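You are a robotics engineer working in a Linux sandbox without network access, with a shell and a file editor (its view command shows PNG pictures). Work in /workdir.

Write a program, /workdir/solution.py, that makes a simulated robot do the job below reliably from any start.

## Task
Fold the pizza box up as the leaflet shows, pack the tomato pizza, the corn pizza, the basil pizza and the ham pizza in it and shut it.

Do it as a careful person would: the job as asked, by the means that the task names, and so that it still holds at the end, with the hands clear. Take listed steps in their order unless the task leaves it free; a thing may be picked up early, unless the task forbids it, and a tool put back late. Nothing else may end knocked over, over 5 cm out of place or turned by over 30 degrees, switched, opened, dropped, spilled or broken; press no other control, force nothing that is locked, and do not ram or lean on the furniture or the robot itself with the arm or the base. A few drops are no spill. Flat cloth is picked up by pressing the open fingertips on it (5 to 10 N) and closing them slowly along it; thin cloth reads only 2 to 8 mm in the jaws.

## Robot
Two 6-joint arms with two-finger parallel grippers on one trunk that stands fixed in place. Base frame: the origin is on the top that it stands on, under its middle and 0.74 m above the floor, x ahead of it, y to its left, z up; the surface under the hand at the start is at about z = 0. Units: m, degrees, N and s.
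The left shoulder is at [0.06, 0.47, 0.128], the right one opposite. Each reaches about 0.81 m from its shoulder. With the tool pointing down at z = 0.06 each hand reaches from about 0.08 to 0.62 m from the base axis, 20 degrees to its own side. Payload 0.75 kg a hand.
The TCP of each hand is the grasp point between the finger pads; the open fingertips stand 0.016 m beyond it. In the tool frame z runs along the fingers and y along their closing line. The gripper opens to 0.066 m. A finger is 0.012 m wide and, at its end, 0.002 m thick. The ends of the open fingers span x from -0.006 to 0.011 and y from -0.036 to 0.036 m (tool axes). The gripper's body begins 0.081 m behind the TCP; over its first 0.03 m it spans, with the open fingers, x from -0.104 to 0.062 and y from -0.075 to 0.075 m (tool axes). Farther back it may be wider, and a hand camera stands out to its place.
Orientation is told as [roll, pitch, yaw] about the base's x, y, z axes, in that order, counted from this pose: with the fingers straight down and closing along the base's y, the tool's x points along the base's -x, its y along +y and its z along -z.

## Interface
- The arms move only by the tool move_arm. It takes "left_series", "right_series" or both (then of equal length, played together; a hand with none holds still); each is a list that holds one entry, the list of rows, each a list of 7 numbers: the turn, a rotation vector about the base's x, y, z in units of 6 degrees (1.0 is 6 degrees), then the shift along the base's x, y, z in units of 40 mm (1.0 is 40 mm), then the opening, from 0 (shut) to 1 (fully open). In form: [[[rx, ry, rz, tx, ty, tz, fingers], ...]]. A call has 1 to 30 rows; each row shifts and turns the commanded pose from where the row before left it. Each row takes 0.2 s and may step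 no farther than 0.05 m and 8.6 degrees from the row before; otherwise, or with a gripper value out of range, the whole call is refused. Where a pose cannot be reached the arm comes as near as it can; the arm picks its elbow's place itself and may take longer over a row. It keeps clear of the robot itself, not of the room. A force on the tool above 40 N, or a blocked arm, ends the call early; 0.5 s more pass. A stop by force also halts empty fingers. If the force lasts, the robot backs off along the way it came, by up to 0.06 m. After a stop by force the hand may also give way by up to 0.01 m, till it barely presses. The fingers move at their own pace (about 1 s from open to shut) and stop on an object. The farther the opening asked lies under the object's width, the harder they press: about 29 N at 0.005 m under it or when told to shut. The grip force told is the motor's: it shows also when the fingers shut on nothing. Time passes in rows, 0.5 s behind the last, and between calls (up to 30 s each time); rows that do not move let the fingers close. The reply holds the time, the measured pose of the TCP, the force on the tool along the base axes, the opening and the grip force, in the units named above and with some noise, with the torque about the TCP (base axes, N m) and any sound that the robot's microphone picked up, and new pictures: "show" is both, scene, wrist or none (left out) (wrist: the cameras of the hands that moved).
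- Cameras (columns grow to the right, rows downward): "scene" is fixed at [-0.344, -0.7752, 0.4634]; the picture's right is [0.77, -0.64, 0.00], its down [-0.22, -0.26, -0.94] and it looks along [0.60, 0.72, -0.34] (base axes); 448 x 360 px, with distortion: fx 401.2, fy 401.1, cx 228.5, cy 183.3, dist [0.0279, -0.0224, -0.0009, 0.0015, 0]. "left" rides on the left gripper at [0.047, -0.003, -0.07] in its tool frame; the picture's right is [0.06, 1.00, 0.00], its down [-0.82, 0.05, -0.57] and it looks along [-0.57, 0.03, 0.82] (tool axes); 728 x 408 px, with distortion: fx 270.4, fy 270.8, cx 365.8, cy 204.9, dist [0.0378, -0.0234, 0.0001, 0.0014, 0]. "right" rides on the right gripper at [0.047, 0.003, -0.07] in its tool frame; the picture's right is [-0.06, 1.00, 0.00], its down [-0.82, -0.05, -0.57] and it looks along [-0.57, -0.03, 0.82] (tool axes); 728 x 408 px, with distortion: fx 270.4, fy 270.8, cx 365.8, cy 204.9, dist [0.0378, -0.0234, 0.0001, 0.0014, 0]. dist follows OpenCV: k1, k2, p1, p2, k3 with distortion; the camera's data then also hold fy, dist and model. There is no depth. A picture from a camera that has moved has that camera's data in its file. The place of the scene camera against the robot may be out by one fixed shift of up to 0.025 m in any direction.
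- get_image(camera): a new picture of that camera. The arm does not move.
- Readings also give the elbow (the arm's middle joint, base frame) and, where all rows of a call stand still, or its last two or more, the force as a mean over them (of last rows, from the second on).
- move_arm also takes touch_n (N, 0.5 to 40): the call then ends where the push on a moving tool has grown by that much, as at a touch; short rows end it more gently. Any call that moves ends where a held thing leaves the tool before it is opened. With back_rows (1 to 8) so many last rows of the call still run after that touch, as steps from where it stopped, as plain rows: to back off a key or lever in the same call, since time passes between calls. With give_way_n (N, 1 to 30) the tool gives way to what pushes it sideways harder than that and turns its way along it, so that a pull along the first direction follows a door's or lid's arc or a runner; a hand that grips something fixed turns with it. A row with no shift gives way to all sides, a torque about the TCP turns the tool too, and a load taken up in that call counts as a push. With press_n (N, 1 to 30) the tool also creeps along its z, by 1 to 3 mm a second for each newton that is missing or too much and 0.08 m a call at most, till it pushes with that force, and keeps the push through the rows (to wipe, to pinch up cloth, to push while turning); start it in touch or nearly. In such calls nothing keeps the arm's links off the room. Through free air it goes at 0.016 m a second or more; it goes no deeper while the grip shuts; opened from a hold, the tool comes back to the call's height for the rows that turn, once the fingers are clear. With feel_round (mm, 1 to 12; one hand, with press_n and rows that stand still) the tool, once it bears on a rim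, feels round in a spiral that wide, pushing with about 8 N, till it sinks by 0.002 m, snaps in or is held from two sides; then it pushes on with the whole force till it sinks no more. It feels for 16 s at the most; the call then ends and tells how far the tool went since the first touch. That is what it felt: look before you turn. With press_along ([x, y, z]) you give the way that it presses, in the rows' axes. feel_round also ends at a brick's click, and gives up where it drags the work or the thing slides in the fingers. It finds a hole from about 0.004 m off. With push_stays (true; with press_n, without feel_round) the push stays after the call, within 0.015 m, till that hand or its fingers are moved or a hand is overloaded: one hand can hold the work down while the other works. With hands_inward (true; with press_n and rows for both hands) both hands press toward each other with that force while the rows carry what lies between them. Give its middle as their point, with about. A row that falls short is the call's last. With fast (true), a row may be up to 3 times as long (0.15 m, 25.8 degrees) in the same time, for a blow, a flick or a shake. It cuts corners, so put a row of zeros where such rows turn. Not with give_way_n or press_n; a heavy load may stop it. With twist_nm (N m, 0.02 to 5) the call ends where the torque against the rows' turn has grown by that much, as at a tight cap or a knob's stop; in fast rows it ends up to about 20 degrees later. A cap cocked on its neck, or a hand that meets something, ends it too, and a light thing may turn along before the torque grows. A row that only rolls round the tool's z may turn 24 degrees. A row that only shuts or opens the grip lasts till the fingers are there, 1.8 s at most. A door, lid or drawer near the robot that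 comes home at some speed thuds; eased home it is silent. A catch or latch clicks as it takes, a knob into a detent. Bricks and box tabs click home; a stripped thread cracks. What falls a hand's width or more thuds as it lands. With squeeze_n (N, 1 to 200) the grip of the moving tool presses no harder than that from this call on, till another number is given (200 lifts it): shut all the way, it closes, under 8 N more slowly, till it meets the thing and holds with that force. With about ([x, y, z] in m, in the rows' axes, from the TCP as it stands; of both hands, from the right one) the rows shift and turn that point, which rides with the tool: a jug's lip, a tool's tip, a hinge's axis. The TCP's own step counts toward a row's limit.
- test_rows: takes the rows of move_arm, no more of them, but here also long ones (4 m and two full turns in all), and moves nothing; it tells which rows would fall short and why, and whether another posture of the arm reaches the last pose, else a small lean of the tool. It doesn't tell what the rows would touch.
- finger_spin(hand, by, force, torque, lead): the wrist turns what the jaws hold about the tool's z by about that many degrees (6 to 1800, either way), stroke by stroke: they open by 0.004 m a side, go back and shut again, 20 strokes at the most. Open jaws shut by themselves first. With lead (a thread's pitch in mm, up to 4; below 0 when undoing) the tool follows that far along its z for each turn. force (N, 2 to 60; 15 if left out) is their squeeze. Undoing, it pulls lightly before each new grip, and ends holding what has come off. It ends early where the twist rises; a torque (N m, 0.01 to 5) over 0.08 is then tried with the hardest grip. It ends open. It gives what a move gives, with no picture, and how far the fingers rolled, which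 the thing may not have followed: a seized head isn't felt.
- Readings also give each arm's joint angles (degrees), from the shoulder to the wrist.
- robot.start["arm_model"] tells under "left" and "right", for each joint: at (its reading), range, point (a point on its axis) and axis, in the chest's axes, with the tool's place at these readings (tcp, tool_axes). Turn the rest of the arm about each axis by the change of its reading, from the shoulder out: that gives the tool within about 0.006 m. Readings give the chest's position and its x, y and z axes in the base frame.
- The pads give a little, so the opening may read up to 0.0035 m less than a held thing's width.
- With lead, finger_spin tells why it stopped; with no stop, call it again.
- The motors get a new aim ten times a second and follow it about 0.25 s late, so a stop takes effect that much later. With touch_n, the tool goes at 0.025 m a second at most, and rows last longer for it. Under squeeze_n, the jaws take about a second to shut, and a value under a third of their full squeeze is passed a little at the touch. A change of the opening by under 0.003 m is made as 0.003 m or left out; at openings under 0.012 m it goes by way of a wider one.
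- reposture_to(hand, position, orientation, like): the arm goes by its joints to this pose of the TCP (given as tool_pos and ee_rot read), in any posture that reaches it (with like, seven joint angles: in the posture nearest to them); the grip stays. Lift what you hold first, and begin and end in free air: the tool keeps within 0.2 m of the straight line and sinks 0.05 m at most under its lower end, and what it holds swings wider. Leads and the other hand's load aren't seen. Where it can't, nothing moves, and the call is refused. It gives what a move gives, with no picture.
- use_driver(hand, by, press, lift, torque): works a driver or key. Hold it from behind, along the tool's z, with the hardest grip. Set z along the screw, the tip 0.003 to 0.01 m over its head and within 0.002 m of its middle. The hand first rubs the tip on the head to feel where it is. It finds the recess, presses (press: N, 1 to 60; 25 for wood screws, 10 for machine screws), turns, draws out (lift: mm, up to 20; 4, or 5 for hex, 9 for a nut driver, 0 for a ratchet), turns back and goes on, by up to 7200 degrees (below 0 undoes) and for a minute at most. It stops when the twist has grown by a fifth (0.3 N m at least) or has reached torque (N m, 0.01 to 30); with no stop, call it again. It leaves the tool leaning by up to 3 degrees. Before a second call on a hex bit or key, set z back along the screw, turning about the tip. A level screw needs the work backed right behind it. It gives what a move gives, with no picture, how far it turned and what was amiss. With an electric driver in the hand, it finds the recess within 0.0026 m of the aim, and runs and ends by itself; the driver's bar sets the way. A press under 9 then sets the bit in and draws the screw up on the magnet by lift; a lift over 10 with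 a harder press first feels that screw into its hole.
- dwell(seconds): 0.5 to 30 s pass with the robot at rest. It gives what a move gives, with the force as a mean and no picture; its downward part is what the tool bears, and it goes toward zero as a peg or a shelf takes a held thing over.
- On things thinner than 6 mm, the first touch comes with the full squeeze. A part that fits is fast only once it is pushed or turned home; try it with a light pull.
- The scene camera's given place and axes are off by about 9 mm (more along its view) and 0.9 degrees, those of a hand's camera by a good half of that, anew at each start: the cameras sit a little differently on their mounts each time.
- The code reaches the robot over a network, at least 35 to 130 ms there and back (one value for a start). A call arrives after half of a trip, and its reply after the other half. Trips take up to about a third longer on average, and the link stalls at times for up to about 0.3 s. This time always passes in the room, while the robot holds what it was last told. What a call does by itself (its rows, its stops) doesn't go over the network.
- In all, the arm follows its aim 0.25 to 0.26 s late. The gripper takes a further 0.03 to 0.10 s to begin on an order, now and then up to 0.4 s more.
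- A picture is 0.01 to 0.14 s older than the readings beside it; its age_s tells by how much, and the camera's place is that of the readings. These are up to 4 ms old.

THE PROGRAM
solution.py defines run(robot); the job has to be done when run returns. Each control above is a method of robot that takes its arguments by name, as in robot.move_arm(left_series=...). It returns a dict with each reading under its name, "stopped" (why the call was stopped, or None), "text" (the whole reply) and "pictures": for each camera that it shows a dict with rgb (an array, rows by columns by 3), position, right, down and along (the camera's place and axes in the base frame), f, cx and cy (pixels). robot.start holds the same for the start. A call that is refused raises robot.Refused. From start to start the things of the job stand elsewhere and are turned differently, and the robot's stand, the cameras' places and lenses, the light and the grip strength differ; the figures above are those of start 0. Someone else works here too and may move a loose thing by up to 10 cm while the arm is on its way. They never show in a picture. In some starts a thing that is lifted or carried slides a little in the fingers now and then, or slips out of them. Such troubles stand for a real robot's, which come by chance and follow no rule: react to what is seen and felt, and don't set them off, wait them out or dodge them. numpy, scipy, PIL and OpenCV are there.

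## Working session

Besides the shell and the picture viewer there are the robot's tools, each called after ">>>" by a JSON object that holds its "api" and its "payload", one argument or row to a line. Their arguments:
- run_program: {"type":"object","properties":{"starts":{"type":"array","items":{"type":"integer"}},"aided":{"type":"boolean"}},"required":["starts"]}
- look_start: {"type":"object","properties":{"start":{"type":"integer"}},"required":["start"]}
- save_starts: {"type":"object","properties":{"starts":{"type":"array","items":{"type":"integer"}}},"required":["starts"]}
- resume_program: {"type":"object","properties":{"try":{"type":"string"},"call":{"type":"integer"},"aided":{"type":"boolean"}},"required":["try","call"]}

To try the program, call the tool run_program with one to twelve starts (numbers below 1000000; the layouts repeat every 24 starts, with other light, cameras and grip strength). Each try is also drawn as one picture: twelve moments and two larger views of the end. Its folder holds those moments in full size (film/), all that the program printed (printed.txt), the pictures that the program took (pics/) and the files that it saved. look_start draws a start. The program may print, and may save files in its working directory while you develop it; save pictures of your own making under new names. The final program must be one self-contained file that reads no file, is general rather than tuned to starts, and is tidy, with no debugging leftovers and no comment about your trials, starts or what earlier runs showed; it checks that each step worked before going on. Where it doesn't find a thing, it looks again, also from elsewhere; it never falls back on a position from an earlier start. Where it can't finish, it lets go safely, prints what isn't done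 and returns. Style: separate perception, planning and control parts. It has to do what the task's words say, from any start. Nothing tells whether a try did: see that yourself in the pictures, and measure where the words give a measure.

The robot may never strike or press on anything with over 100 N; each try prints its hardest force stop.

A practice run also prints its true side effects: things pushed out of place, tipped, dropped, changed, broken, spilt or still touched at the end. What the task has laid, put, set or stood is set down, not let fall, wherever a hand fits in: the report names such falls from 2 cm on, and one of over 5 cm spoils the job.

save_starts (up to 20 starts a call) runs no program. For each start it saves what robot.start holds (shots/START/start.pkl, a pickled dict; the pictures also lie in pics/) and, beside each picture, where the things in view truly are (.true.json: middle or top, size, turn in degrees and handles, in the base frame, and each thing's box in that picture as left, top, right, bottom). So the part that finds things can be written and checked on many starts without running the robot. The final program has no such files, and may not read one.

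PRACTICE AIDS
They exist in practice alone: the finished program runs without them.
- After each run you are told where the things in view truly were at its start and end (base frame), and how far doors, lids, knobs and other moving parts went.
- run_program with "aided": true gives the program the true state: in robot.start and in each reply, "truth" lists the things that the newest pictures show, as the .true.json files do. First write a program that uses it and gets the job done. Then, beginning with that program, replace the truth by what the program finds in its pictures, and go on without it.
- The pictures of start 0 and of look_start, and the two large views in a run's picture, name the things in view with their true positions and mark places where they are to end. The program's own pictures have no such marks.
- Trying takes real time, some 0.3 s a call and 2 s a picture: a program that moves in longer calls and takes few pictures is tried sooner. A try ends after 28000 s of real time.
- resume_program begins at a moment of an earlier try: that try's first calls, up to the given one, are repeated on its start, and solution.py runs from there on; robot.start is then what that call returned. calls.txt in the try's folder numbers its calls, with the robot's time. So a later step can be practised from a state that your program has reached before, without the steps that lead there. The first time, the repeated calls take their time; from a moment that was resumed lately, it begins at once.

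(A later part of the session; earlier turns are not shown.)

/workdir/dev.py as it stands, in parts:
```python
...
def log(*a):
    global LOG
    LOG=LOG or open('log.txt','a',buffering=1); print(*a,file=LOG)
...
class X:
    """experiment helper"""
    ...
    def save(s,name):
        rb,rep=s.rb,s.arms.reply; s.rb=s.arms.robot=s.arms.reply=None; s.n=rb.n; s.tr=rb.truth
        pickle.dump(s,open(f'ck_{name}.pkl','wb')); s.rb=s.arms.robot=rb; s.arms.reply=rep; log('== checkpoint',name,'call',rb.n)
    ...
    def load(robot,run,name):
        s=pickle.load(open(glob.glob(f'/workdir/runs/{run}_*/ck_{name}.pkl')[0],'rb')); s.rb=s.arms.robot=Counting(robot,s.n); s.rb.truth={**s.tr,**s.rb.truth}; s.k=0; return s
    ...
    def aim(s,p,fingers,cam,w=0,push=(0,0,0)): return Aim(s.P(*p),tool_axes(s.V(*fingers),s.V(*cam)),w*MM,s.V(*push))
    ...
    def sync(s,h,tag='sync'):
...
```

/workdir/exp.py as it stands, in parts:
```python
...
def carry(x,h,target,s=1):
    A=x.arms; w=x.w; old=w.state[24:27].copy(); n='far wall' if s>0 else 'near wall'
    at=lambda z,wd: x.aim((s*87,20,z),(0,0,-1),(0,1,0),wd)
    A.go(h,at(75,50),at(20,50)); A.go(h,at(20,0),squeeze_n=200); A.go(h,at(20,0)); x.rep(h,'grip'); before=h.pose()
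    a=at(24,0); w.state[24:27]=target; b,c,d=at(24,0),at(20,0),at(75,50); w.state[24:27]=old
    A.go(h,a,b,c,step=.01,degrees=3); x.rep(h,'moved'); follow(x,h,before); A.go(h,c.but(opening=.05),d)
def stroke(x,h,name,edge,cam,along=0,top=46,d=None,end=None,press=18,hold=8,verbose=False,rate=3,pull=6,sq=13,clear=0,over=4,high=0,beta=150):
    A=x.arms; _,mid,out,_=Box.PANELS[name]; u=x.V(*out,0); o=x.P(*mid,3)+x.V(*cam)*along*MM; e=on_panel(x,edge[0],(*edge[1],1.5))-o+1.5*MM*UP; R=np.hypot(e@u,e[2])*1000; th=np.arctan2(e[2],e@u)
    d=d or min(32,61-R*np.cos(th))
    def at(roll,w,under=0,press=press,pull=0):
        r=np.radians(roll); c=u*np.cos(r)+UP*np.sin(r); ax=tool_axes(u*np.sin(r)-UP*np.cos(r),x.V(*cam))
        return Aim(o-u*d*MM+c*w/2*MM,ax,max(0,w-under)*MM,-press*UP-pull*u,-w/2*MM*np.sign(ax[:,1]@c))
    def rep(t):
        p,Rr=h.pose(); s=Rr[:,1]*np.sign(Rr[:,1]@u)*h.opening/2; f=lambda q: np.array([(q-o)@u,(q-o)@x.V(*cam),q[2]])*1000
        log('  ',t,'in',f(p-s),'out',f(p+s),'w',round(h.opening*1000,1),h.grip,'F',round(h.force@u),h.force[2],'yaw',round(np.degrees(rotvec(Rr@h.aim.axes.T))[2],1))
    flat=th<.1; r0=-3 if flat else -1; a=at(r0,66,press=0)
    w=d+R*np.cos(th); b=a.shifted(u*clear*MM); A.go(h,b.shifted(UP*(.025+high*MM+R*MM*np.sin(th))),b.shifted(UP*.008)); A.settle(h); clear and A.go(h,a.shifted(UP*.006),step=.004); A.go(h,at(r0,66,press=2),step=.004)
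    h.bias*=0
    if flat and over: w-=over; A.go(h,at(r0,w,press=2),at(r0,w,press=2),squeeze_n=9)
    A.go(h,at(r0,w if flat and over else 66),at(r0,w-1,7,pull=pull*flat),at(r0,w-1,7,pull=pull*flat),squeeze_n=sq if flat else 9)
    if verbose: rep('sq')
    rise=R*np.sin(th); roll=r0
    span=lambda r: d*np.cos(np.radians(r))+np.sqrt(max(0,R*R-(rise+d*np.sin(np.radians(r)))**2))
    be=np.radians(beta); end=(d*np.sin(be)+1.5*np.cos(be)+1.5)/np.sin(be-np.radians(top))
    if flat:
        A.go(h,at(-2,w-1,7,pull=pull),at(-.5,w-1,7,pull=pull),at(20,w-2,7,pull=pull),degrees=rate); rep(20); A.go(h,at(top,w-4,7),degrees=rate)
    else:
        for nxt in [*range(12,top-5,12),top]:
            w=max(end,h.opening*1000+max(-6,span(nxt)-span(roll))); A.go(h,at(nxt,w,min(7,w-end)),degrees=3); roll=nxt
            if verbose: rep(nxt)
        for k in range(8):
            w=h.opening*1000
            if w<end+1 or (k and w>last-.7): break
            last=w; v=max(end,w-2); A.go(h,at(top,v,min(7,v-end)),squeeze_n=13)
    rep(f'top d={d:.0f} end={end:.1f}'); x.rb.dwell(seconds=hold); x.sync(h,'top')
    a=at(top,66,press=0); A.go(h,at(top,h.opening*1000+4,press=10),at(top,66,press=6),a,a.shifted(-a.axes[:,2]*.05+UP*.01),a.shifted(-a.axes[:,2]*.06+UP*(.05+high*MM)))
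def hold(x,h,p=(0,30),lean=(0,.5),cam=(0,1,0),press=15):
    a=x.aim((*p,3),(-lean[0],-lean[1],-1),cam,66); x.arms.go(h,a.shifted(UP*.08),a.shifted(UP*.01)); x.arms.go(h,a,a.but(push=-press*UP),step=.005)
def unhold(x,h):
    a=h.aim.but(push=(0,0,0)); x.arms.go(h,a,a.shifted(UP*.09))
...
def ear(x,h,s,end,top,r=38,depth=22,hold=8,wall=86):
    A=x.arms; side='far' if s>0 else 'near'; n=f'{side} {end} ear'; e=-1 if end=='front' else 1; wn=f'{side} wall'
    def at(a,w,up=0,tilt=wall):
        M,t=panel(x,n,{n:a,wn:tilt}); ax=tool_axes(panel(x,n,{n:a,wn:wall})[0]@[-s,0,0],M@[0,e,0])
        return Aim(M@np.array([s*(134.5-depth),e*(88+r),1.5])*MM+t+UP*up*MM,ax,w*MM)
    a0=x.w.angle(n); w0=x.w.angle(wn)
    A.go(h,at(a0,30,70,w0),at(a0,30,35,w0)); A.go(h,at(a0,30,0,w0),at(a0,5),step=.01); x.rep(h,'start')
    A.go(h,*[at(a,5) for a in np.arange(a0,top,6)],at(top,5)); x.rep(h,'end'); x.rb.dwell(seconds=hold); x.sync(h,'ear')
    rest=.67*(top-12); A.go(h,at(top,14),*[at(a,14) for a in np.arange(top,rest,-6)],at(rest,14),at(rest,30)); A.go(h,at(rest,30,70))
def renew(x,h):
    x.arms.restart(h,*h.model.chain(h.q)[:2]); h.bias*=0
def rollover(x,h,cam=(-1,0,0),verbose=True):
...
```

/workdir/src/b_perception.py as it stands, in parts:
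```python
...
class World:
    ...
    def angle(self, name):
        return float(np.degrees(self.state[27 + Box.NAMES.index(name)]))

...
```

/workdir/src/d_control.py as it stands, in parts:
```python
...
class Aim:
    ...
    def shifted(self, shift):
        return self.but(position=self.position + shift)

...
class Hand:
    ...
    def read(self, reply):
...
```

```bash
cd /workdir && cat src/b_perception.py && cat mont.py && ls start0/pics pics | head -30
```

```text
# =============================================================== perception

class View:
    """A picture with the lens and the pose of its camera (axes: right, down, along as columns)."""

    def __init__(self, picture):
        self.rgb = np.asarray(picture["rgb"])
        self.position = np.array(picture["position"], float)
        self.axes = nearest_rotation(np.column_stack([picture[k] for k in ("right", "down", "along")]))
        self.focal = np.array([picture["f"], picture.get("fy", picture["f"])], float)
        self.centre = np.array([picture["cx"], picture["cy"]], float)
        self.dist = np.array(picture.get("dist", np.zeros(5)), float)
        self.soft = cv2.GaussianBlur(self.rgb.astype(np.float32), (0, 0), 0.7)

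    def at(self, position, axes):
        view = object.__new__(View)
        vars(view).update(vars(self), position=position, axes=axes)
        return view

    def nudged(self, change):
        """The view turned by change[:3] about its own place and shifted by change[3:]."""
        return self.at(self.position + change[3:], rot(change[:3]) @ self.axes)

    def project(self, points):
        local = (points - self.position) @ self.axes
        depth = np.maximum(local[..., 2], 1e-3)
        x, y = local[..., 0] / depth, local[..., 1] / depth
        k1, k2, p1, p2, k3 = self.dist
        r2 = np.minimum(x * x + y * y, 3.0)
        gain = 1 + r2 * (k1 + r2 * (k2 + r2 * k3))
        u = x * gain + 2 * p1 * x * y + p2 * (r2 + 2 * x * x)
        v = y * gain + p1 * (r2 + 2 * y * y) + 2 * p2 * x * y
        pixels = np.stack([u, v], -1) * self.focal + self.centre
        return np.where(((r2 < 3.0) & (depth > 5e-3))[..., None], pixels, -1e4)

    def rays(self, pixels):
        """Directions of the rays through pixels, scaled to a depth of one."""
        matrix = np.array([[self.focal[0], 0, self.centre[0]], [0, self.focal[1], self.centre[1]], [0, 0, 1]])
        flat = cv2.undistortPoints(np.asarray(pixels, float).reshape(-1, 1, 2), matrix, self.dist)[:, 0]
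        return np.column_stack([flat, np.ones(len(flat))]) @ self.axes.T

    def sample(self, pixels, image=None):
        pixels = pixels.astype(np.float32)
        return cv2.remap(self.soft if image is None else image, pixels[..., 0], pixels[..., 1],
                         cv2.INTER_LINEAR, borderValue=(np.nan,) * 3)

    def across(self, points, along, outward):
        """Pixels of edge points, and the unit normals of their edges in the picture."""
        pixels = self.project(points)
        tangent = self.project(points + 0.2 * MM * along) - pixels
        normal = tangent[:, ::-1] * [-1, 1] / (np.linalg.norm(tangent, axis=1, keepdims=True) + 1e-12)
        side = ((self.project(points + 0.2 * MM * outward) - pixels) * normal).sum(1)
        return pixels, normal * np.where(side < 0, -1, 1)[:, None]


def peak_offsets(strength, offsets):
    """Sub-pixel place and height of the highest peak in each row."""
    strength = np.clip(np.nan_to_num(strength), 0, None)
    near = np.abs(offsets[None] - offsets[strength.argmax(1)][:, None]) <= 1.5
    weight = near * strength ** 2
    return (weight * offsets).sum(1) / (weight.sum(1) + 1e-12), strength.max(1)


# Outline of a finger as its own camera sees it: from the tip's middle, tool axes, fingers shut.
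FINGER_EDGE = np.array([[12.53, 16.77, -40], [4.93, 0.1, -1.6], [-4.93, -0.25, -2.4], [-19.04, 3.67, -40]]) * MM


def fit_mount(shots):
    """Pose of a hand's camera from the fingertips, out of [(view in tip axes, opening)]."""
    points, along = [], []
    for k, (first, last, count) in enumerate(((0.3, 0.95, 14), (0.25, 0.75, 6), (0.05, 0.7, 14))):
        edge = FINGER_EDGE[k + 1] - FINGER_EDGE[k]
        points += [FINGER_EDGE[k] + share * edge for share in np.linspace(first, last, count)]
        along += [unit(edge)] * count
    points, along, change = np.array(points), np.array(along), np.zeros(6)
    outward = np.array([[1, 0, 1]] * 14 + [[0, -1, 0]] * 6 + [[0, -1, 0]] * 14, float)
    for reach in (35, 25, 15, 8, 4, 3, 3):
        found = []
        for view, opening in shots:
            for side in (1, -1):
                flip = np.array([1, side, 1])
                edge = (points + [0, opening / 2, 0]) * flip
                pixels, normal = view.nudged(change).across(edge, along * flip, outward * flip)
                offsets = np.arange(-reach, reach + 0.1, 0.25)
                red = view.sample(pixels[:, None] + normal[:, None] * offsets[:, None])[..., 0]
                shift, height = peak_offsets((red[:, 4:] - red[:, :-4]) * (red[:, :-4] < 110), offsets[2:-2])
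                keep = height > 6
                found.append((view, edge[keep], (pixels + normal * shift[:, None])[keep], normal[keep]))

        def misses(x):
            return np.concatenate([((v.nudged(x).project(p) - t) * n).sum(1) for v, p, t, n in found]
                                  + [x / np.array([20, 20, 20, 12, 12, 12]) / MM])
        change = least_squares(misses, change, loss="soft_l1", f_scale=0.5, x_scale=MM).x
    view = shots[0][0].nudged(change)
    return (view.position, view.axes), np.mean(np.abs(misses(change)[:-6]) < 0.8)


def brownness(rgb):
    return (rgb[..., 0] - rgb[..., 2]) / (rgb.sum(-1) + 12)


def card_map(view):
    """1 where the picture shows card, -1 where it shows something pale, 0 where it is too dark to tell."""
    brown, light = brownness(view.soft), view.soft.mean(-1)
    return ((brown > 0.11) & (light > 40)).astype(np.float32) - ((brown < 0.08) & (light > 85))


def scan_crease(view, frame, angles, name, believed, doubt):
    """The angle of one crease at which its panels cover the most card and the least table."""
    k, moving, angles = Box.NAMES.index(name), borne_by(name), angles.copy()
    marks = card_map(view)[::3, ::3]
    rows, columns = np.nonzero(marks)
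    points, marks = view.position + view.rays(np.column_stack([columns, rows]) * 3), marks[rows, columns]
    poses = panel_poses(angles, frame)
    hinge = carried(poses, [k], np.array([[*Box.PANELS[name][1], 0]]) * MM)[0] - view.position
    near = np.linalg.norm(np.cross(unit(points - view.position), hinge), axis=1) < 0.26
    keep = near & ~box_covers(poses, view.position, points, ~moving)
    trials, scores = np.radians(np.arange(0, 150, 3.0)), []
    for angles[k] in trials:
        scores.append(marks[keep][box_covers(panel_poses(angles, frame), view.position, points[keep], moving)].sum())
    scores = np.array(scores) - 12 * np.log1p(((trials - believed) / doubt) ** 2)
    return trials[scores.argmax()]


def box_edges(view, frame, angles):
    """Samples of the box's silhouette: panel, flat place, pixel and outward normal in the picture."""
    poses = panel_poses(angles, frame)
    panel, flat, along = Box.EDGE_PANEL, Box.EDGE_POINT, Box.EDGE_ALONG
    points = carried(poses, panel, flat)
    tangent = np.einsum("nij,nj->ni", poses[0][panel], along)
    sight = points - view.position
    sideways = np.cross(tangent, unit(sight))
    height, width = view.rgb.shape[:2]
    pixels = view.project(points)
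    keep = ((np.linalg.norm(sideways, axis=1) > 0.2) & (pixels > 4).all(1) & (pixels < [width - 5, height - 5]).all(1))
    panel, flat, points, tangent, sideways = (a[keep] for a in (panel, flat, points, tangent, sideways))
    sideways = unit(sideways)
    covered = lambda mm: box_covers(poses, view.position, points + sideways * mm * MM)
    left, right = covered(0.3), covered(-0.3)
    sideways *= np.where(left, -1, 1)[:, None]
    keep = (left != right) & ~covered(1.5) & ~covered(4.0)
    return (panel[keep], flat[keep], *view.across(points[keep], tangent[keep], sideways[keep]))


def edge_strength(view, pixels, normal, reach):
    """How much each offset along the normals looks like a step from card to table."""
    offsets = np.arange(-reach - 4, reach + 4.1, 0.5)
    rgb = view.sample(pixels[:, None] + normal[:, None] * offsets[:, None])
    brown, light = brownness(rgb), rgb.mean(-1)
    good = (brown[:, :-12] > 0.11) & (brown[:, 12:] < 0.08) & (light[:, 12:] > 70) & (light[:, :-12] > 40)
    return np.nan_to_num((brown[:, 4:-8] - brown[:, 8:-4]) * good), offsets[6:-6]


class World:
    """Kalman filter over both arms' corrections, the box's place and its creases' angles."""

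    ARM_DOUBT = np.r_[np.radians([1.0, 0.6, 0.6, 3.0, 1.5, 1.5]), [0.7 * MM] * 3, np.radians([0.4] * 3)]
    VIEW_DOUBT = np.r_[np.radians([0.15] * 3), [0.6 * MM] * 3]
    SLOTS = {"left": slice(0, 12), "right": slice(12, 24)}
    PLACE = slice(24, 27)
    CREASES = slice(27, None)

    def __init__(self, hands):
        self.models = {name: hand.model for name, hand in hands.items()}
        self.state = np.zeros(27 + len(Box.NAMES))
        self.doubt = np.diag(np.r_[self.ARM_DOUBT, self.ARM_DOUBT, np.full(3 + len(Box.NAMES), 1e-4)] ** 2)

    def frame(self):
        return box_frame(self.state[self.PLACE])

    def angle(self, name):
        return float(np.degrees(self.state[27 + Box.NAMES.index(name)]))

    def expect(self, name, degrees, doubt):
        """Sets what a crease is believed to stand at."""
        k = 27 + Box.NAMES.index(name)
        self.doubt[k, :] = self.doubt[:, k] = 0
        self.state[k], self.doubt[k, k] = np.radians(degrees), np.radians(doubt) ** 2

    def loosen(self, shift, degrees):
        """The box may have moved by this much."""
        self.doubt[self.PLACE, self.PLACE] += np.diag([shift, shift, np.radians(degrees)]) ** 2

    def camera(self, hand, state):
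        """Pose of a hand's camera, carried along as if the box stood at the present estimate."""
        position, axes = hand.model.tip(hand.q, state[self.SLOTS[hand.name]])
        position, axes = position + axes @ hand.mount[0], axes @ hand.mount[1]
        back = rot(UP * (self.state[26] - state[26]))
        return back @ (position - [*state[24:26], 0]) + [*self.state[24:26], 0], back @ axes

    def view(self, hand, picture):
        return View(picture).at(*self.camera(hand, self.state))

    def observe(self, hand, picture, reach=20):
        """Updates the state from one picture; returns for each panel how many samples fit and how many are due."""
        view = self.view(hand, picture)
        doubts = np.sqrt(np.diag(self.doubt)[self.CREASES])
        unsure = [name for name, doubt in zip(Box.NAMES, doubts) if doubt > np.radians(6)]
        start = np.zeros(6 + len(Box.NAMES))
        if unsure:
            fit = self.fit(hand, view, start, (reach, 10, 5), np.any([borne_by(name) for name in unsure], 0))
            if fit is None:
                return None
            start, reach = fit[0], 10
            for name in unsure:
                k = Box.NAMES.index(name)
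                angle = scan_crease(view.nudged(start[:6]), self.frame(), self.state[self.CREASES], name,
                                    self.state[27 + k], doubts[k])
                self.expect(name, np.degrees(angle), np.degrees(doubts[k]))
        fit = self.fit(hand, view, start, (reach, reach / 2, 5, 3, 3))
        if fit is None:
            return None
        change, link, prior, seen, counts = fit
        gain = self.doubt @ link.T @ prior
        self.state = self.state + gain @ change
        self.doubt = self.doubt - gain @ (np.linalg.inv(prior) - np.linalg.inv(prior + seen)) @ gain.T
        for name, model in self.models.items():
            model.correction = self.state[self.SLOTS[name]].copy()
        return counts

    def fit(self, hand, view, change, reaches, skipped=None):
        """The change of the view and of the creases that lays the box's silhouette on the picture's."""
        frame, angles = self.frame(), self.state[self.CREASES]
        link = np.zeros((len(change), len(self.state)))
        link[6:, self.CREASES] = np.eye(len(angles))
        for k in range(27):
            position, axes = self.camera(hand, self.state + 1e-5 * np.eye(len(self.state))[k])
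            link[:6, k] = np.r_[rotvec(axes @ view.axes.T), position - view.position] / 1e-5
        prior = np.linalg.inv(link @ self.doubt @ link.T + np.diag(np.r_[self.VIEW_DOUBT, 0 * angles] ** 2))
        for reach in reaches:
            due, flat, pixels, normal = box_edges(view.nudged(change[:6]), frame, angles + change[6:])
            if len(due) < 12:
                return None
            shift, height = peak_offsets(*edge_strength(view, pixels, normal, reach))
            ok = (height > 0.03) & (True if skipped is None else ~skipped[due])
            if ok.sum() < 12:
                return None
            panel, flat, target, normal = due[ok], flat[ok], (pixels + normal * shift[:, None])[ok], normal[ok]

            def misses(x):
                points = carried(panel_poses(angles + x[6:], frame), panel, flat)
                return ((view.nudged(x[:6]).project(points) - target) * normal).sum(1)
            miss = misses(change)
            jac = np.column_stack([(misses(change + 1e-5 * e) - miss) / 1e-5 for e in np.eye(len(change))])
            for k in range(5):
                weight = 0.7 / (1 + (miss / (reach if k < 2 else max(0.5, reach / 8))) ** 2)
                seen = jac.T @ (jac * weight[:, None])
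                change = change - np.linalg.solve(seen + prior, jac.T @ (weight * miss) + prior @ change)
                miss = misses(change)
        count = lambda panels: np.bincount(panels, minlength=len(angles))
        return change, link, prior, seen, (count(panel[np.abs(miss) < 1.5]), count(due))
import sys,glob,cv2,numpy as np
run=sorted(glob.glob('/workdir/runs/%s*/'%(sys.argv[1] if sys.argv[1]!='-' else '')))[-1]
fs=sorted(glob.glob(run+'s[0-9]*.png'))
if len(sys.argv)>2 and sys.argv[2]!='-': fs=[run+'s%02d.png'%int(k) for k in sys.argv[2].split(',')]
n=int(sys.argv[3]) if len(sys.argv)>3 else 3; W=1560//n; H=W*408//728
ims=[]
for f in fs:
    a=cv2.imread(f); k=min(W/a.shape[1],H/a.shape[0]); a=cv2.resize(a,None,fx=k,fy=k,interpolation=cv2.INTER_AREA); b=np.zeros((H,W,3),np.uint8); b[:a.shape[0],:a.shape[1]]=a[:H,:W]; ims.append(b)
while len(ims)%n: ims.append(ims[0]*0)
if ims: cv2.imwrite('/workdir/tmp/a.png',np.vstack([np.hstack(ims[i:i+n]) for i in range(0,len(ims),n)]))
print(run); print(open(run+'log.txt').read()[-9000:])
pics:

start0/pics:
000_left.json
000_left.png
000_right.json
000_right.png
000_scene.json
000_scene.png
```

View /workdir/start0/pics/000_scene.png

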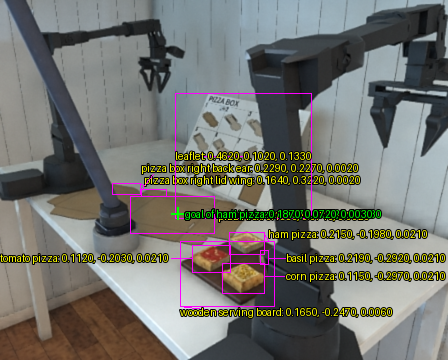

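```bash
cd /workdir && python3 - <<'E'
s=open('exp.py').read()
s=s.replace("a,a.shifted(-a.axes[:,2]*.05+UP*.01),a.shifted(-a.axes[:,2]*.06+UP*(.05+high*MM)))","a,a.shifted(UP*.03+u*.004),a.shifted(UP*(.07+high*MM)))")
s=s.replace("A.go(h,at(top,14),*[at(a,14) for a in np.arange(top,rest,-6)],at(rest,14),at(rest,30)); A.go(h,at(rest,30,70))","A.go(h,at(top-5,9),*[at(a,9) for a in np.arange(top-6,rest,-6)],at(rest,9),at(rest,24)); A.go(h,at(rest,24,70))")
open('exp.py','w').write(s)
E
cat > solution.py <<'E'
import sys; sys.path.insert(0,'/workdir')
from exp import *
def run(robot):
    x=X.load(robot,'036','walls'); A=x.arms; F,L=x.F,x.L
    see=lambda s=0: (A.go(L,x.aim((s*50,90,110),(0,0,-1),(0,1,0),66)),x.sync(L))
    for s,n in ((1,'far wall'),(-1,'near wall')):
        stroke(x,L,n,(n,(s*136.5,0)),(0,1,0),20,top=40,beta=166,hold=10,d=42,verbose=True); see(s)
    x.save('walls')
    if min(x.w.angle('far wall'),x.w.angle('near wall'))<87: return
    hold(x,L,(0,60),(0,.6))
    seeF=lambda: (A.go(F,x.aim((10,-110,110),(0,.1,-1),(0,-1,0),66)),x.sync(F))
    seeF()
    ear(x,F,1,'front',150,wall=91,r=41,depth=18); seeF()
    ear(x,F,-1,'front',150,wall=91,r=41,depth=18); seeF(); x.rep(L)
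    unhold(x,L); A.go(F,F.home); x.save('ears')
E
```

```text
(no output)
```

>>> {"api": "resume_program", "payload": {
  "try": "036_start0",
  "call": 174,
  "aided": true
}}

```text
start 0: the program crashed; ended at 362 s after 34 calls; force stops 1, the hardest at 42 N; side effects: pizza box left side is still touched; picture: runs/037_start0/film.png
truly, at the start (base frame, m): pizza box middle [0.188, 0.071, 0.002], turned 29.0 degrees; tomato pizza middle [0.112, -0.203, 0.021], turned -85.0 degrees; pizza box inside top [0.187, 0.072, 0.003], turned 29.0 degrees; corn pizza middle [0.115, -0.297, 0.021], turned -2.0 degrees; basil pizza middle [0.219, -0.292, 0.021], turned 94.0 degrees; ham pizza middle [0.215, -0.198, 0.021], turned 179.0 degrees; pizza box right lid wing middle [0.164, 0.322, 0.002], turned to 0.0 degrees (shut 90.0, open 0.0); wooden serving board middle [0.165, -0.247, 0.006], turned -88.0 degrees; pizza box right back ear middle [0.229, 0.227, 0.002], turned to 0.0 degrees (shut 90.0, open 0.0); leaflet middle [0.462, 0.102, 0.133], turned -88.0 degrees
truly, at the end (base frame, m): pizza box middle [0.205, 0.113, 0.002], turned -2.0 degrees; tomato pizza middle [0.112, -0.203, 0.021], turned -85.0 degrees; pizza box inside top [0.205, 0.115, 0.003], turned -2.0 degrees; corn pizza middle [0.115, -0.297, 0.021], turned -2.0 degrees; basil pizza middle [0.219, -0.292, 0.021], turned 94.0 degrees; ham pizza middle [0.215, -0.198, 0.021], turned 179.0 degrees; pizza box left side middle [0.138, 0.116, 0.018], turned to 140.4 degrees (shut 90.0, open 0.0); pizza box left back ear middle [0.13, 0.225, 0.032], turned to -42.2 degrees (shut 90.0, open 0.0); pizza box back wall middle [0.21, 0.23, 0.002], turned to 0.1 degrees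 (shut 90.0, open 0.0); pizza box left front ear middle [0.121, 0.007, 0.033], turned to -42.2 degrees (shut 90.0, open 0.0); pizza box right side middle [0.29, 0.11, 0.027], turned to 92.7 degrees (shut 90.0, open 0.0); pizza box front wall middle [0.2, -0.004, 0.002], turned to 0.3 degrees (shut 90.0, open 0.0); pizza box wall top middle [0.199, -0.032, 0.002], turned to -0.0 degrees (shut 90.0, open 0.0); pizza box right back ear middle [0.31, 0.22, 0.027], turned to -33.7 degrees (shut 90.0, open 0.0); pizza box inner wall middle [0.198, -0.06, 0.002], turned to -0.0 degrees (shut 90.0, open 0.0); pizza box right front ear middle [0.302, -0.004, 0.027], turned to -33.6 degrees (shut 90.0, open 0.0)
truly, parts that move: pizza box right lid wing turns from 90 (shut) to 0 (open) degrees: 0 at the start, 0 to 0.1 on the way, 0.1 at the end; pizza box right back ear turns from 90 (shut) to 0 (open) degrees: 0 at the start, -64.5 to 0.1 on the way, -33.7 at the end; pizza box left back ear turns from 90 (shut) to 0 (open) degrees: -0.7 at the start, -74.5 to -0.7 on the way, -42.2 at the end; pizza box left side turns from 90 (shut) to 0 (open) degrees: 79.4 at the start, 79.1 to 159.6 on the way, 140.4 at the end; pizza box back wall turns from 90 (shut) to 0 (open) degrees: 0 at the start, 0 to 0.2 on the way, 0.1 at the end; pizza box right side turns from 90 (shut) to 0 (open) degrees: 72.2 at the start, 72.2 to 156.6 on the way, 92.7 at the end; pizza box lid turns from 90 (shut) to 0 (open) degrees: -0 at the start, -0.1 to -0 on the way, -0 at the end; pizza box left lid wing turns from 90 (shut) to 0 (open) degrees: 0 at the start, 0 to 0 on the way, 0 at the end
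Traceback (most recent call last):
  File "solution.py", line 7, in run
    stroke(x,L,n,(n,(s*136.5,0)),(0,1,0),20,top=40,beta=166,hold=10,d=42,verbose=True); see(s)
    ~~~~~~^^^^^^^^^^^^^^^^^^^^^^^^^^^^^^^^^^^^^^^^^^^^^^^^^^^^^^^^^^^^^^^^^^^^^^^^^^^^
  File "/workdir/exp.py", line 44, in stroke
    a=at(top,66,press=0); A.go(h,at(top,h.opening*1000+4,press=10),at(top,66,press=6),a,a.shifted(UP*.03+u*.004),a.shifted(UP*(.07+high*MM)))
                          ~~~~^^^^^^^^^^^^^^^^^^^^^^^^^^^^^^^^^^^^^^^^^^^^^^^^^^^^^^^^^^^^^^^^^^^^^^^^^^^^^^^^^^^^^^^^^^^^^^^^^^^^^^^^^^^^^^^
  File "/workdir/src/d_control.py", line 151, in go
    self.move({hand: list(aims)}, **options)
    ~~~~~~~~~^^^^^^^^^^^^^^^^^^^^^^^^^^^^^^^
  File "/workdir/src/d_control.py", line 147, in move
    raise Unfinished(stopped)
dev.Unfinished: stopped in row 2 (left hand): the force on the tool passed its limit at 42 N (the readings are from after the stop); the commanded pose is now the measured one
```

```bash
cd /workdir && python3 mont.py - - 3
```

```text
/workdir/runs/037_start0/
   sq in [-41.9   1.3   2.5] out [10.2  1.1  1.9] w 52.1 0.9 F 0 14.9 yaw -0.2
   12 in [-42.    1.5   2.7] out [-0.6  2.  10.9] w 42.2 6.8 F 0 15.2 yaw 0.5
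   24 in [-42.2   1.7   2.8] out [-11.3   2.6  15.6] w 33.4 3.7 F 1 15.0 yaw 1.4
   40 in [-36.6   2.5   3.2] out [-18.4   3.7  17.6] w 23.2 5.1 F 5 21.6 yaw 2.3
   top d=42 end=12.6 in [-34.3   3.1   4.4] out [-21.    3.9  15.1] w 17.1 9.9 F 8 22.1 yaw 2.2
   sync 0 top {'far wall': 157, 'far back ear': -64, 'far front ear': -64, 'near wall': 85, 'near back ear': -8, 'near front ear': -8} box [-3.   0.8  0.5] 1.0 tilt 0
   sync 1 sync {'far back ear': -34, 'far wall': 93, 'near back ear': -8, 'near wall': 85, 'far front ear': -34} box [-3.  -1.1  0.5] 0.0 tilt 0
   sq in [-41.7  -0.6   2.4] out [ 7.7 -1.   2.2] w 49.4 1.1 F -1 19.0 yaw 0.5
   12 in [-42.   -0.8   2.6] out [-4.8 -0.5 10.2] w 38.0 5.4 F 3 18.4 yaw -0.3
   24 in [-41.9  -1.1   3. ] out [-14.2  -0.7  14.6] w 30.0 0.7 F 4 21.2 yaw -0.7
   40 in [-41.9  -1.2   3.3] out [-23.6  -0.6  17.6] w 23.2 7.2 F 7 29.2 yaw -1.7
   top d=42 end=12.6 in [-38.7  -1.3   3.4] out [-28.1  -0.9  12. ] w 13.7 7.1 F 8 28.0 yaw -2.1
   sync 2 top {'near wall': 160, 'near back ear': -74, 'near front ear': -74, 'far wall': 93, 'far back ear': -34, 'far front ear': -34} box [ 1.  -1.  -0.5] 0.0 tilt 0
  [call 208] stops so far: 1, the hardest at 42 N | stopped in row 2 (left hand): the force on the tool passed its limit at 42 N (the readings are from after the stop); the commanded pose is now the measured one
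```

```bash
cd /workdir && python3 - <<'E'
s=open('exp.py').read()
s=s.replace("A.go(h,at(top,h.opening*1000+4,press=10),at(top,66,press=6),a,","w=h.opening*1000; A.go(h,h.aim.but(push=-4*UP),at(top,w,press=2),*[at(top,v,press=2) for v in np.arange(w+4,66,6)],at(top,66,press=0),")
open('exp.py','w').write(s)
s=open('solution.py').read()
s=s.replace("beta=166","beta=162").replace(",verbose=True","").replace("<87","<86")
open('solution.py','w').write(s)
E
```

```text
(no output)
```

>>> {"api": "resume_program", "payload": {
  "try": "036_start0",
  "call": 174,
  "aided": true
}}

```text
start 0: the program ran to its end; ended at 439 s after 59 calls; force stops 0; side effects: none; picture: runs/038_start0/film.png
truly, at the start (base frame, m): pizza box middle [0.188, 0.071, 0.002], turned 29.0 degrees; tomato pizza middle [0.112, -0.203, 0.021], turned -85.0 degrees; pizza box inside top [0.187, 0.072, 0.003], turned 29.0 degrees; corn pizza middle [0.115, -0.297, 0.021], turned -2.0 degrees; basil pizza middle [0.219, -0.292, 0.021], turned 94.0 degrees; ham pizza middle [0.215, -0.198, 0.021], turned 179.0 degrees; pizza box right lid wing middle [0.164, 0.322, 0.002], turned to 0.0 degrees (shut 90.0, open 0.0); wooden serving board middle [0.165, -0.247, 0.006], turned -88.0 degrees; pizza box right back ear middle [0.229, 0.227, 0.002], turned to 0.0 degrees (shut 90.0, open 0.0); leaflet middle [0.462, 0.102, 0.133], turned -88.0 degrees
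truly, at the end (base frame, m): pizza box middle [0.207, 0.107, 0.002], turned -2.0 degrees; tomato pizza middle [0.112, -0.203, 0.021], turned -85.0 degrees; pizza box inside top [0.207, 0.109, 0.003], turned -2.0 degrees; corn pizza middle [0.115, -0.297, 0.021], turned -2.0 degrees; basil pizza middle [0.219, -0.292, 0.021], turned 94.0 degrees; ham pizza middle [0.215, -0.198, 0.021], turned 179.0 degrees; pizza box back wall middle [0.211, 0.224, 0.002], turned to 0.1 degrees (shut 90.0, open 0.0); pizza box right back ear middle [0.313, 0.216, 0.026], turned to -30.8 degrees (shut 90.0, open 0.0); pizza box right side middle [0.295, 0.104, 0.027], turned to 87.2 degrees (shut 90.0, open 0.0); pizza box left back ear middle [0.109, 0.223, 0.025], turned to -29.5 degrees (shut 90.0, open 0.0); pizza box left side middle [0.119, 0.11, 0.027], turned to 85.2 degrees (shut 90.0, open 0.0); pizza box left front ear middle [0.145, 0.02, 0.029], turned to 88.1 degrees (shut 90.0, open 0.0); pizza box right front ear middle [0.263, 0.015, 0.028], turned to 86.6 degrees (shut 90.0, open 0.0); pizza box lid middle [0.215, 0.335, 0.002], turned to -0.1 degrees (shut 90.0, open 0.0); wooden serving board middle [0.165, -0.247, 0.006], turned -88.0 degrees; pizza box front wall middle [0.203, -0.009, 0.002], turned to 0.2 degrees (shut 90.0, open 0.0)
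truly, parts that move: pizza box right lid wing turns from 90 (shut) to 0 (open) degrees: 0 at the start, 0 to 0 on the way, 0 at the end; pizza box right back ear turns from 90 (shut) to 0 (open) degrees: 0 at the start, -57 to 0 on the way, -30.8 at the end; pizza box left back ear turns from 90 (shut) to 0 (open) degrees: -7.9 at the start, -52.1 to -7.9 on the way, -29.5 at the end; pizza box left side turns from 90 (shut) to 0 (open) degrees: 85.2 at the start, 85 to 151.2 on the way, 85.2 at the end; pizza box back wall turns from 90 (shut) to 0 (open) degrees: 0 at the start, 0 to 0.3 on the way, 0.1 at the end; pizza box right side turns from 90 (shut) to 0 (open) degrees: 82.4 at the start, 82.4 to 154.2 on the way, 87.2 at the end; pizza box lid turns from 90 (shut) to 0 (open) degrees: -0.1 at the start, -0.3 to -0 on the way, -0.1 at the end; pizza box left lid wing turns from 90 (shut) to 0 (open) degrees: 0 at the start, 0 to 0.1 on the way, 0.1 at the end
```

```bash
cd /workdir && python3 mont.py - - 3
```

```text
/workdir/runs/038_start0/
   top d=42 end=15.4 in [-34.9   3.2   3.6] out [-22.2   3.9  13.8] w 16.3 8.0 F 8 22.5 yaw 2.0
   sync 0 top {'far wall': 154, 'far back ear': -57, 'far front ear': -57, 'near wall': 85, 'near back ear': -8, 'near front ear': -8} box [-3.  -0.2  0.5] 1.0 tilt 0
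  [call 187] stopped in row 1 (left hand): the held thing left the tool; the commanded pose is now the measured one
   sync 1 sync {'far back ear': -31, 'far wall': 91, 'near back ear': -8, 'near wall': 85, 'far front ear': -31} box [-6.9 -3.2  0.5] -1.0 tilt 0
  [call 202] stopped in row 1 (left hand): the held thing left the tool; the commanded pose is now the measured one
   top d=42 end=15.4 in [-36.9  -0.8   4.3] out [-24.4  -0.6  14.7] w 16.3 2.6 F -1 7.0 yaw -1.2
   sync 2 top {'near wall': 148, 'near back ear': -39, 'near front ear': -39, 'far wall': 91, 'far back ear': -31, 'far front ear': -31} box [1.  0.1 0.5] 0.0 tilt 0
   sync 3 sync {'near back ear': -30, 'near wall': 90, 'far back ear': -31, 'far wall': 91, 'near front ear': -30} box [5.  0.3 0.5] 1.0 tilt 0
== checkpoint walls call 207
   sync 4 sync {'far wall': 91, 'far back ear': -31, 'near wall': 90, 'near back ear': -30, 'far front ear': -31, 'near front ear': -30} box [ 1.1 -3.  -0.5] 0.0 tilt 0
start F tip [ 109.2 -125.3   29.6] err [ 2.2 -2.1 -2.3] [-0.3 -0.2 -0.3] w 4.2 0.0 force [-0.1 -0.4  0.3]
end F tip [ 65.1 -52.   32. ] err [-0.4  0.5  0.9] [0.1 0.1 0.3] w 4.6 0.9 force [-2.2 -4.6  0.1]
   sync 5 ear {'far front ear': 146, 'far wall': 87, 'near wall': 90, 'near back ear': -30, 'far back ear': -31} box [ 0.   0.  -0.5] 0.0 tilt 0
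   sync 6 sync {'far front ear': 87, 'near wall': 90, 'near back ear': -30, 'far wall': 87, 'far back ear': -31, 'near front ear': -30} box [ 0.   0.  -0.5] 0.0 tilt 0
start F tip [-107.5 -123.5   30.3] err [-1.4  0.1 -1.5] [0.2 0.1 0.4] w 4.6 0.1 force [-0.6 -0.4  0.5]
end F tip [-63.9 -52.8  31.2] err [ 1.5 -0.4  0.1] [-0.1 -0.1 -0.2] w 4.6 0.2 force [-0.1 -4.1  0.1]
   sync 7 ear {'near front ear': 149, 'near wall': 85, 'far wall': 87, 'far back ear': -31, 'near back ear': -30, 'far front ear': 87} box [ 0.   0.  -0.5] 0.0 tilt 0
   sync 8 sync {'far front ear': 87, 'far wall': 87, 'far back ear': -31, 'near wall': 85, 'near back ear': -30, 'near front ear': 88} box [ 0.   0.  -0.5] 0.0 tilt 0
 L tip [ 2.4 63.7  4.7] err [3.5 0.7 1.7] [-0.4 -0.5  0.8] w 65.7 0.0 force [-1.4  0.8 31.5]
== checkpoint ears call 233
```

```bash
cd /workdir && python3 - <<'E'
s=open('exp.py').read()
s=s.replace("A.go(h,h.aim.but(push=-4*UP),at(top,w,press=2),*[at(top,v,press=2) for v in np.arange(w+4,66,6)]","h.aim=h.aim.but(opening=(w+3.5)*MM); A.go(h,at(top,w+3.5,press=2),*[at(top,v,press=2) for v in np.arange(w+8,66,6)]")
open('exp.py','w').write(s)
E
cat > solution.py <<'E'
import sys; sys.path.insert(0,'/workdir')
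from exp import *
def run(robot):
    x=X.load(robot,'038','ears'); A=x.arms; F,L=x.F,x.L
    see=lambda: (A.go(L,x.aim((0,-110,140),(0,-.1,-1),(-1,0,0),66)),x.sync(L))
    A.go(L,x.aim((0,0,160),(0,0,-1),(0,1,0),66)); renew(x,L); see()
    for k in range(5):
        stroke(x,L,'wall top',('inner wall',(0,-198)),(-1,0,0),0,top=45,beta=135); see()
        if x.w.angle('wall top')+x.w.angle('inner wall')>65: break
    else: return
    x.save('curl')
    stroke(x,L,'front wall',('wall top',(0,-150)),(-1,0,0),0,top=45,d=4.5,clear=8,over=0,high=50,pull=3); see()
    if x.w.angle('front wall')<12: return
    log(x.w.state[24:27])
    A.go(L,x.aim((0,0,160),(0,0,-1),(0,1,0),66)); carry(x,L,[.21,.085,np.pi/2]); see()
    hold(x,L,(0,50),(0,.6)); x.save('front')
    rollover(x,F); x.sync('scene')
E
```

```text
(no output)
```

>>> {"api": "resume_program", "payload": {
  "try": "038_start0",
  "call": 233,
  "aided": true
}}

```text
start 0: the program ran to its end; ended at 599 s after 84 calls; force stops 0; side effects: pizza box is still touched; pizza box inner is still touched; picture: runs/039_start0/film.png
truly, at the start (base frame, m): pizza box middle [0.188, 0.071, 0.002], turned 29.0 degrees; tomato pizza middle [0.112, -0.203, 0.021], turned -85.0 degrees; pizza box inside top [0.187, 0.072, 0.003], turned 29.0 degrees; corn pizza middle [0.115, -0.297, 0.021], turned -2.0 degrees; basil pizza middle [0.219, -0.292, 0.021], turned 94.0 degrees; ham pizza middle [0.215, -0.198, 0.021], turned 179.0 degrees; pizza box right lid wing middle [0.164, 0.322, 0.002], turned to 0.0 degrees (shut 90.0, open 0.0); wooden serving board middle [0.165, -0.247, 0.006], turned -88.0 degrees; pizza box right back ear middle [0.229, 0.227, 0.002], turned to 0.0 degrees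 (shut 90.0, open 0.0); leaflet middle [0.462, 0.102, 0.133], turned -88.0 degrees
truly, at the end (base frame, m): pizza box middle [0.207, 0.085, 0.001], turned -1.0 degrees; tomato pizza middle [0.112, -0.203, 0.021], turned -85.0 degrees; pizza box inside top [0.207, 0.087, 0.003], turned -1.0 degrees; corn pizza middle [0.115, -0.297, 0.021], turned -2.0 degrees; basil pizza middle [0.219, -0.292, 0.021], turned 94.0 degrees; ham pizza middle [0.215, -0.198, 0.021], turned 179.0 degrees; pizza box inner wall middle [0.206, 0.007, 0.037], turned to 141.2 degrees (shut 90.0, open 0.0); pizza box front wall middle [0.206, -0.006, 0.027], turned to 90.6 degrees (shut 90.0, open 0.0); pizza box wall top middle [0.206, -0.006, 0.055], turned to 8.4 degrees (shut 90.0, open 0.0); pizza box right front ear middle [0.262, -0.004, 0.026], turned to 90.1 degrees (shut 90.0, open 0.0); pizza box left front ear middle [0.149, -0.003, 0.026], turned to 90.1 degrees (shut 90.0, open 0.0); pizza box back wall middle [0.208, 0.202, 0.001], turned to 0.1 degrees (shut 90.0, open 0.0); pizza box right side middle [0.293, 0.084, 0.027], turned to 91.9 degrees (shut 90.0, open 0.0); pizza box left side middle [0.121, 0.086, 0.027], turned to 90.7 degrees (shut 90.0, open 0.0); pizza box right back ear middle [0.308, 0.196, 0.027], turned to -30.7 degrees (shut 90.0, open 0.0); pizza box left back ear middle [0.108, 0.199, 0.027], turned to -29.4 degrees (shut 90.0, open 0.0)
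truly, parts that move: pizza box right lid wing turns from 90 (shut) to 0 (open) degrees: 0 at the start, 0 to 0 on the way, 0 at the end; pizza box right back ear turns from 90 (shut) to 0 (open) degrees: 0 at the start, -57 to 0 on the way, -30.7 at the end; pizza box left back ear turns from 90 (shut) to 0 (open) degrees: -7.9 at the start, -52.1 to -7.9 on the way, -29.4 at the end; pizza box left side turns from 90 (shut) to 0 (open) degrees: 85.2 at the start, 85 to 151.2 on the way, 90.7 at the end; pizza box back wall turns from 90 (shut) to 0 (open) degrees: 0 at the start, 0 to 0.3 on the way, 0.1 at the end; pizza box right side turns from 90 (shut) to 0 (open) degrees: 82.4 at the start, 82.4 to 154.2 on the way, 91.9 at the end; pizza box lid turns from 90 (shut) to 0 (open) degrees: -0.1 at the start, -0.3 to -0 on the way, -0.1 at the end; pizza box left lid wing turns from 90 (shut) to 0 (open) degrees: 0 at the start, 0 to 0.1 on the way, 0.1 at the end
```

```bash
cd /workdir && python3 mont.py - - 4
```

```text
/workdir/runs/039_start0/
   sync 0 sync {'far front ear': 87, 'near front ear': 88, 'far wall': 87, 'near wall': 85, 'far back ear': -31} box [ 0.  -1.   0.5] 0.0 tilt 0
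   20 in [-13.    0.3   3. ] out [35.9  1.1 18.6] w 51.3 11.2 F 6 15.9 yaw -0.8
   top d=5 end=3.6 in [-9.5 -1.5  3.2] out [25.9  0.4 37.6] w 49.4 10.4 F -5 17.2 yaw -1.6
   sync 1 top {'inner wall': 20, 'wall top': -2, 'front wall': -1, 'far front ear': 86, 'near front ear': 88, 'far wall': 87, 'near wall': 85, 'far back ear': -31} box [ 6.5 14.2  0.5] -2.0 tilt 0
   sync 2 sync {'far front ear': 86, 'near front ear': 88, 'front wall': 1, 'wall top': -1, 'inner wall': 17, 'far wall': 87, 'near wall': 85, 'far back ear': -31} box [-1.4 -8.1  0.5] 0.0 tilt 0
   top d=7 end=5.2 in [-9.3  3.7  5.7] out [19.3  5.4 34. ] w 40.3 11.4 F -4 20.1 yaw -1.6
   sync 3 top {'inner wall': 64, 'wall top': 3, 'far front ear': 90, 'near front ear': 88, 'far wall': 92, 'near wall': 85, 'far back ear': -31} box [ 5.9 15.5  0.5] -4.0 tilt 0
   sync 4 sync {'near front ear': 88, 'far front ear': 84, 'inner wall': 35, 'near wall': 85, 'far wall': 90, 'far back ear': -31} box [ 2.3 -1.7  0.5] 1.0 tilt 0
   top d=13 end=9.9 in [-13.7  -0.    3.2] out [-7.5  0.3  9.3] w 8.7 1.3 F 3 17.4 yaw -1.3
   sync 5 top {'inner wall': 147, 'wall top': 3, 'far front ear': 84, 'near front ear': 88, 'far wall': 90, 'near wall': 85, 'far back ear': -31} box [-0.2  2.   0.5] 0.0 tilt 0
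   sync 6 sync {'inner wall': 86, 'far front ear': 84, 'near front ear': 88, 'wall top': 1, 'far wall': 90, 'near wall': 85, 'far back ear': -31} box [-7.5 -4.9  0.5] 1.0 tilt 0
== checkpoint curl call 277
   20 in [-8.5  0.3  3.1] out [45.2  1.3 21.1] w 56.6 5.6 F 7 14.0 yaw -1.0
   top d=4 end=2.5 in [-10.   -0.5   3.5] out [29.3  1.3 41.5] w 54.7 11.5 F -3 17.9 yaw -1.0
   sync 7 top {'front wall': 46, 'inner wall': 101, 'wall top': 5, 'far front ear': 86, 'near front ear': 87, 'far wall': 89, 'near wall': 85, 'far back ear': -31} box [2.  9.3 0.5] -1.0 tilt 0
   sync 8 sync {'inner wall': 87, 'wall top': 1, 'far front ear': 86, 'near front ear': 87, 'front wall': 24, 'far wall': 89, 'near wall': 85, 'far back ear': -31} box [0.  0.  0.5] 0.0 tilt 0
[0.2 0.1 1.4]
grip L tip [89.1 22.8 18.2] err [ 2.1  2.8 -1.8] [0.2 0.  0.1] w 1.9 29.1 force [-0.4 -0.1  3.5]
moved L tip [ 81.9 -16.6  19.8] err [-1.9  1.3 -0.2] [-0.  -0.  -0.1] w 1.9 29.0 force [-0.4 -0.   0.9]
   sync 9 sync {'inner wall': 87, 'wall top': 1, 'far front ear': 86, 'near front ear': 87, 'front wall': 24, 'far wall': 89, 'near wall': 85, 'far back ear': -31} box [0.8 0.9 0.5] -0.8 tilt 0
== checkpoint front call 298
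up F tip [  1.4 -76.3  58.5] err [ 1.4 -3.  -3.6] [-0.5  0.5 -0.3] w 66.1 0.6 force [-0.7 -5.1 -0.3]
   sync 10 up {'inner wall': 87, 'wall top': 1, 'front wall': 77, 'far front ear': 88, 'near front ear': 88, 'far wall': 89, 'near wall': 85, 'far back ear': -31, 'near back ear': -29} box [ 0.  -1.  -0.5] 0.0 tilt 0
10 F tip [  1.8 -82.1  36.2] err [ 1.8 -2.  -3. ] [-0.5  0.1 -0.2] w 45.2 1.0 force [-0.8 -3.4  2.5]
   sync 11 10 {'inner wall': 114, 'wall top': 4, 'front wall': 70, 'far front ear': 88, 'near front ear': 88, 'far wall': 89, 'near wall': 89, 'far back ear': -31, 'near back ear': -29} box [ 0.   0.  -0.5] 0.0 tilt 0
34 F tip [  1.9 -80.1  34.9] err [1.9 1.5 6.6] [ 0.8 -0.2 -0. ] w 42.2 27.8 force [-1.2 -6.9 11.2]
   sync 12 34 {'inner wall': 121, 'wall top': -1, 'front wall': 74, 'far front ear': 92, 'near front ear': 92, 'far wall': 90, 'near wall': 90, 'far back ear': -31, 'near back ear': -29} box [ 0.   0.  -0.5] 0.0 tilt 0
61 F tip [  2.3 -78.2  35.8] err [ 2.3  4.7 15.7] [ 1.4 -0.6  0. ] w 40.3 27.6 force [ -2.7 -10.2  18.2]
   sync 13 61 {'inner wall': 124, 'wall top': -2, 'front wall': 78, 'far front ear': 96, 'near front ear': 96, 'far wall': 92, 'near wall': 92, 'far back ear': -31, 'near back ear': -29} box [-0.   1.  -0.5] 0.0 tilt 0
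90 F tip [  2.7 -76.2  34. ] err [ 2.7 11.8 22.5] [ 3.6 -1.1  0.3] w 37.6 28.8 force [ 0.  -2.1 17.4]
   sync 14 90 {'inner wall': 128, 'wall top': -3, 'front wall': 85, 'far front ear': 96, 'near front ear': 96, 'far wall': 92, 'near wall': 92, 'far back ear': -31, 'near back ear': -29} box [ 0.   0.  -0.5] 0.0 tilt 0
pinch F tip [  2.6 -77.5  33.6] err [ 2.6 10.5 22.1] [ 3.1 -1.1  0.3] w 32.3 28.6 force [ 0.2 -3.3 19.1]
   sync 15 pinch {'inner wall': 132, 'wall top': -3, 'front wall': 88, 'far front ear': 96, 'near front ear': 96, 'far wall': 92, 'near wall': 92, 'far back ear': -31, 'near back ear': -29} box [ 0.   0.  -0.5] 0.0 tilt 0
  [call 314] stopped in row 2 (right hand): the held thing left the tool; the commanded pose is now the measured one
   sync 16 open {'inner wall': 141, 'front wall': 90, 'wall top': 8, 'far front ear': 90, 'near front ear': 90, 'far wall': 92, 'near wall': 91, 'far back ear': -31, 'near back ear': -29} box [ 0.   0.  -0.5] 0.0 tilt 0
   sync 17 sync {'inner wall': 141, 'front wall': 91, 'wall top': 8, 'far front ear': 90, 'near front ear': 90, 'far wall': 92, 'near wall': 91, 'far back ear': -31, 'near back ear': -29} box [ 0.   0.  -0.5] 0.0 tilt 0
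```

```bash
cd /workdir && python3 mont.py - 10,11,12,14,15,16 3 >/dev/null
```

```text
(no output)
```

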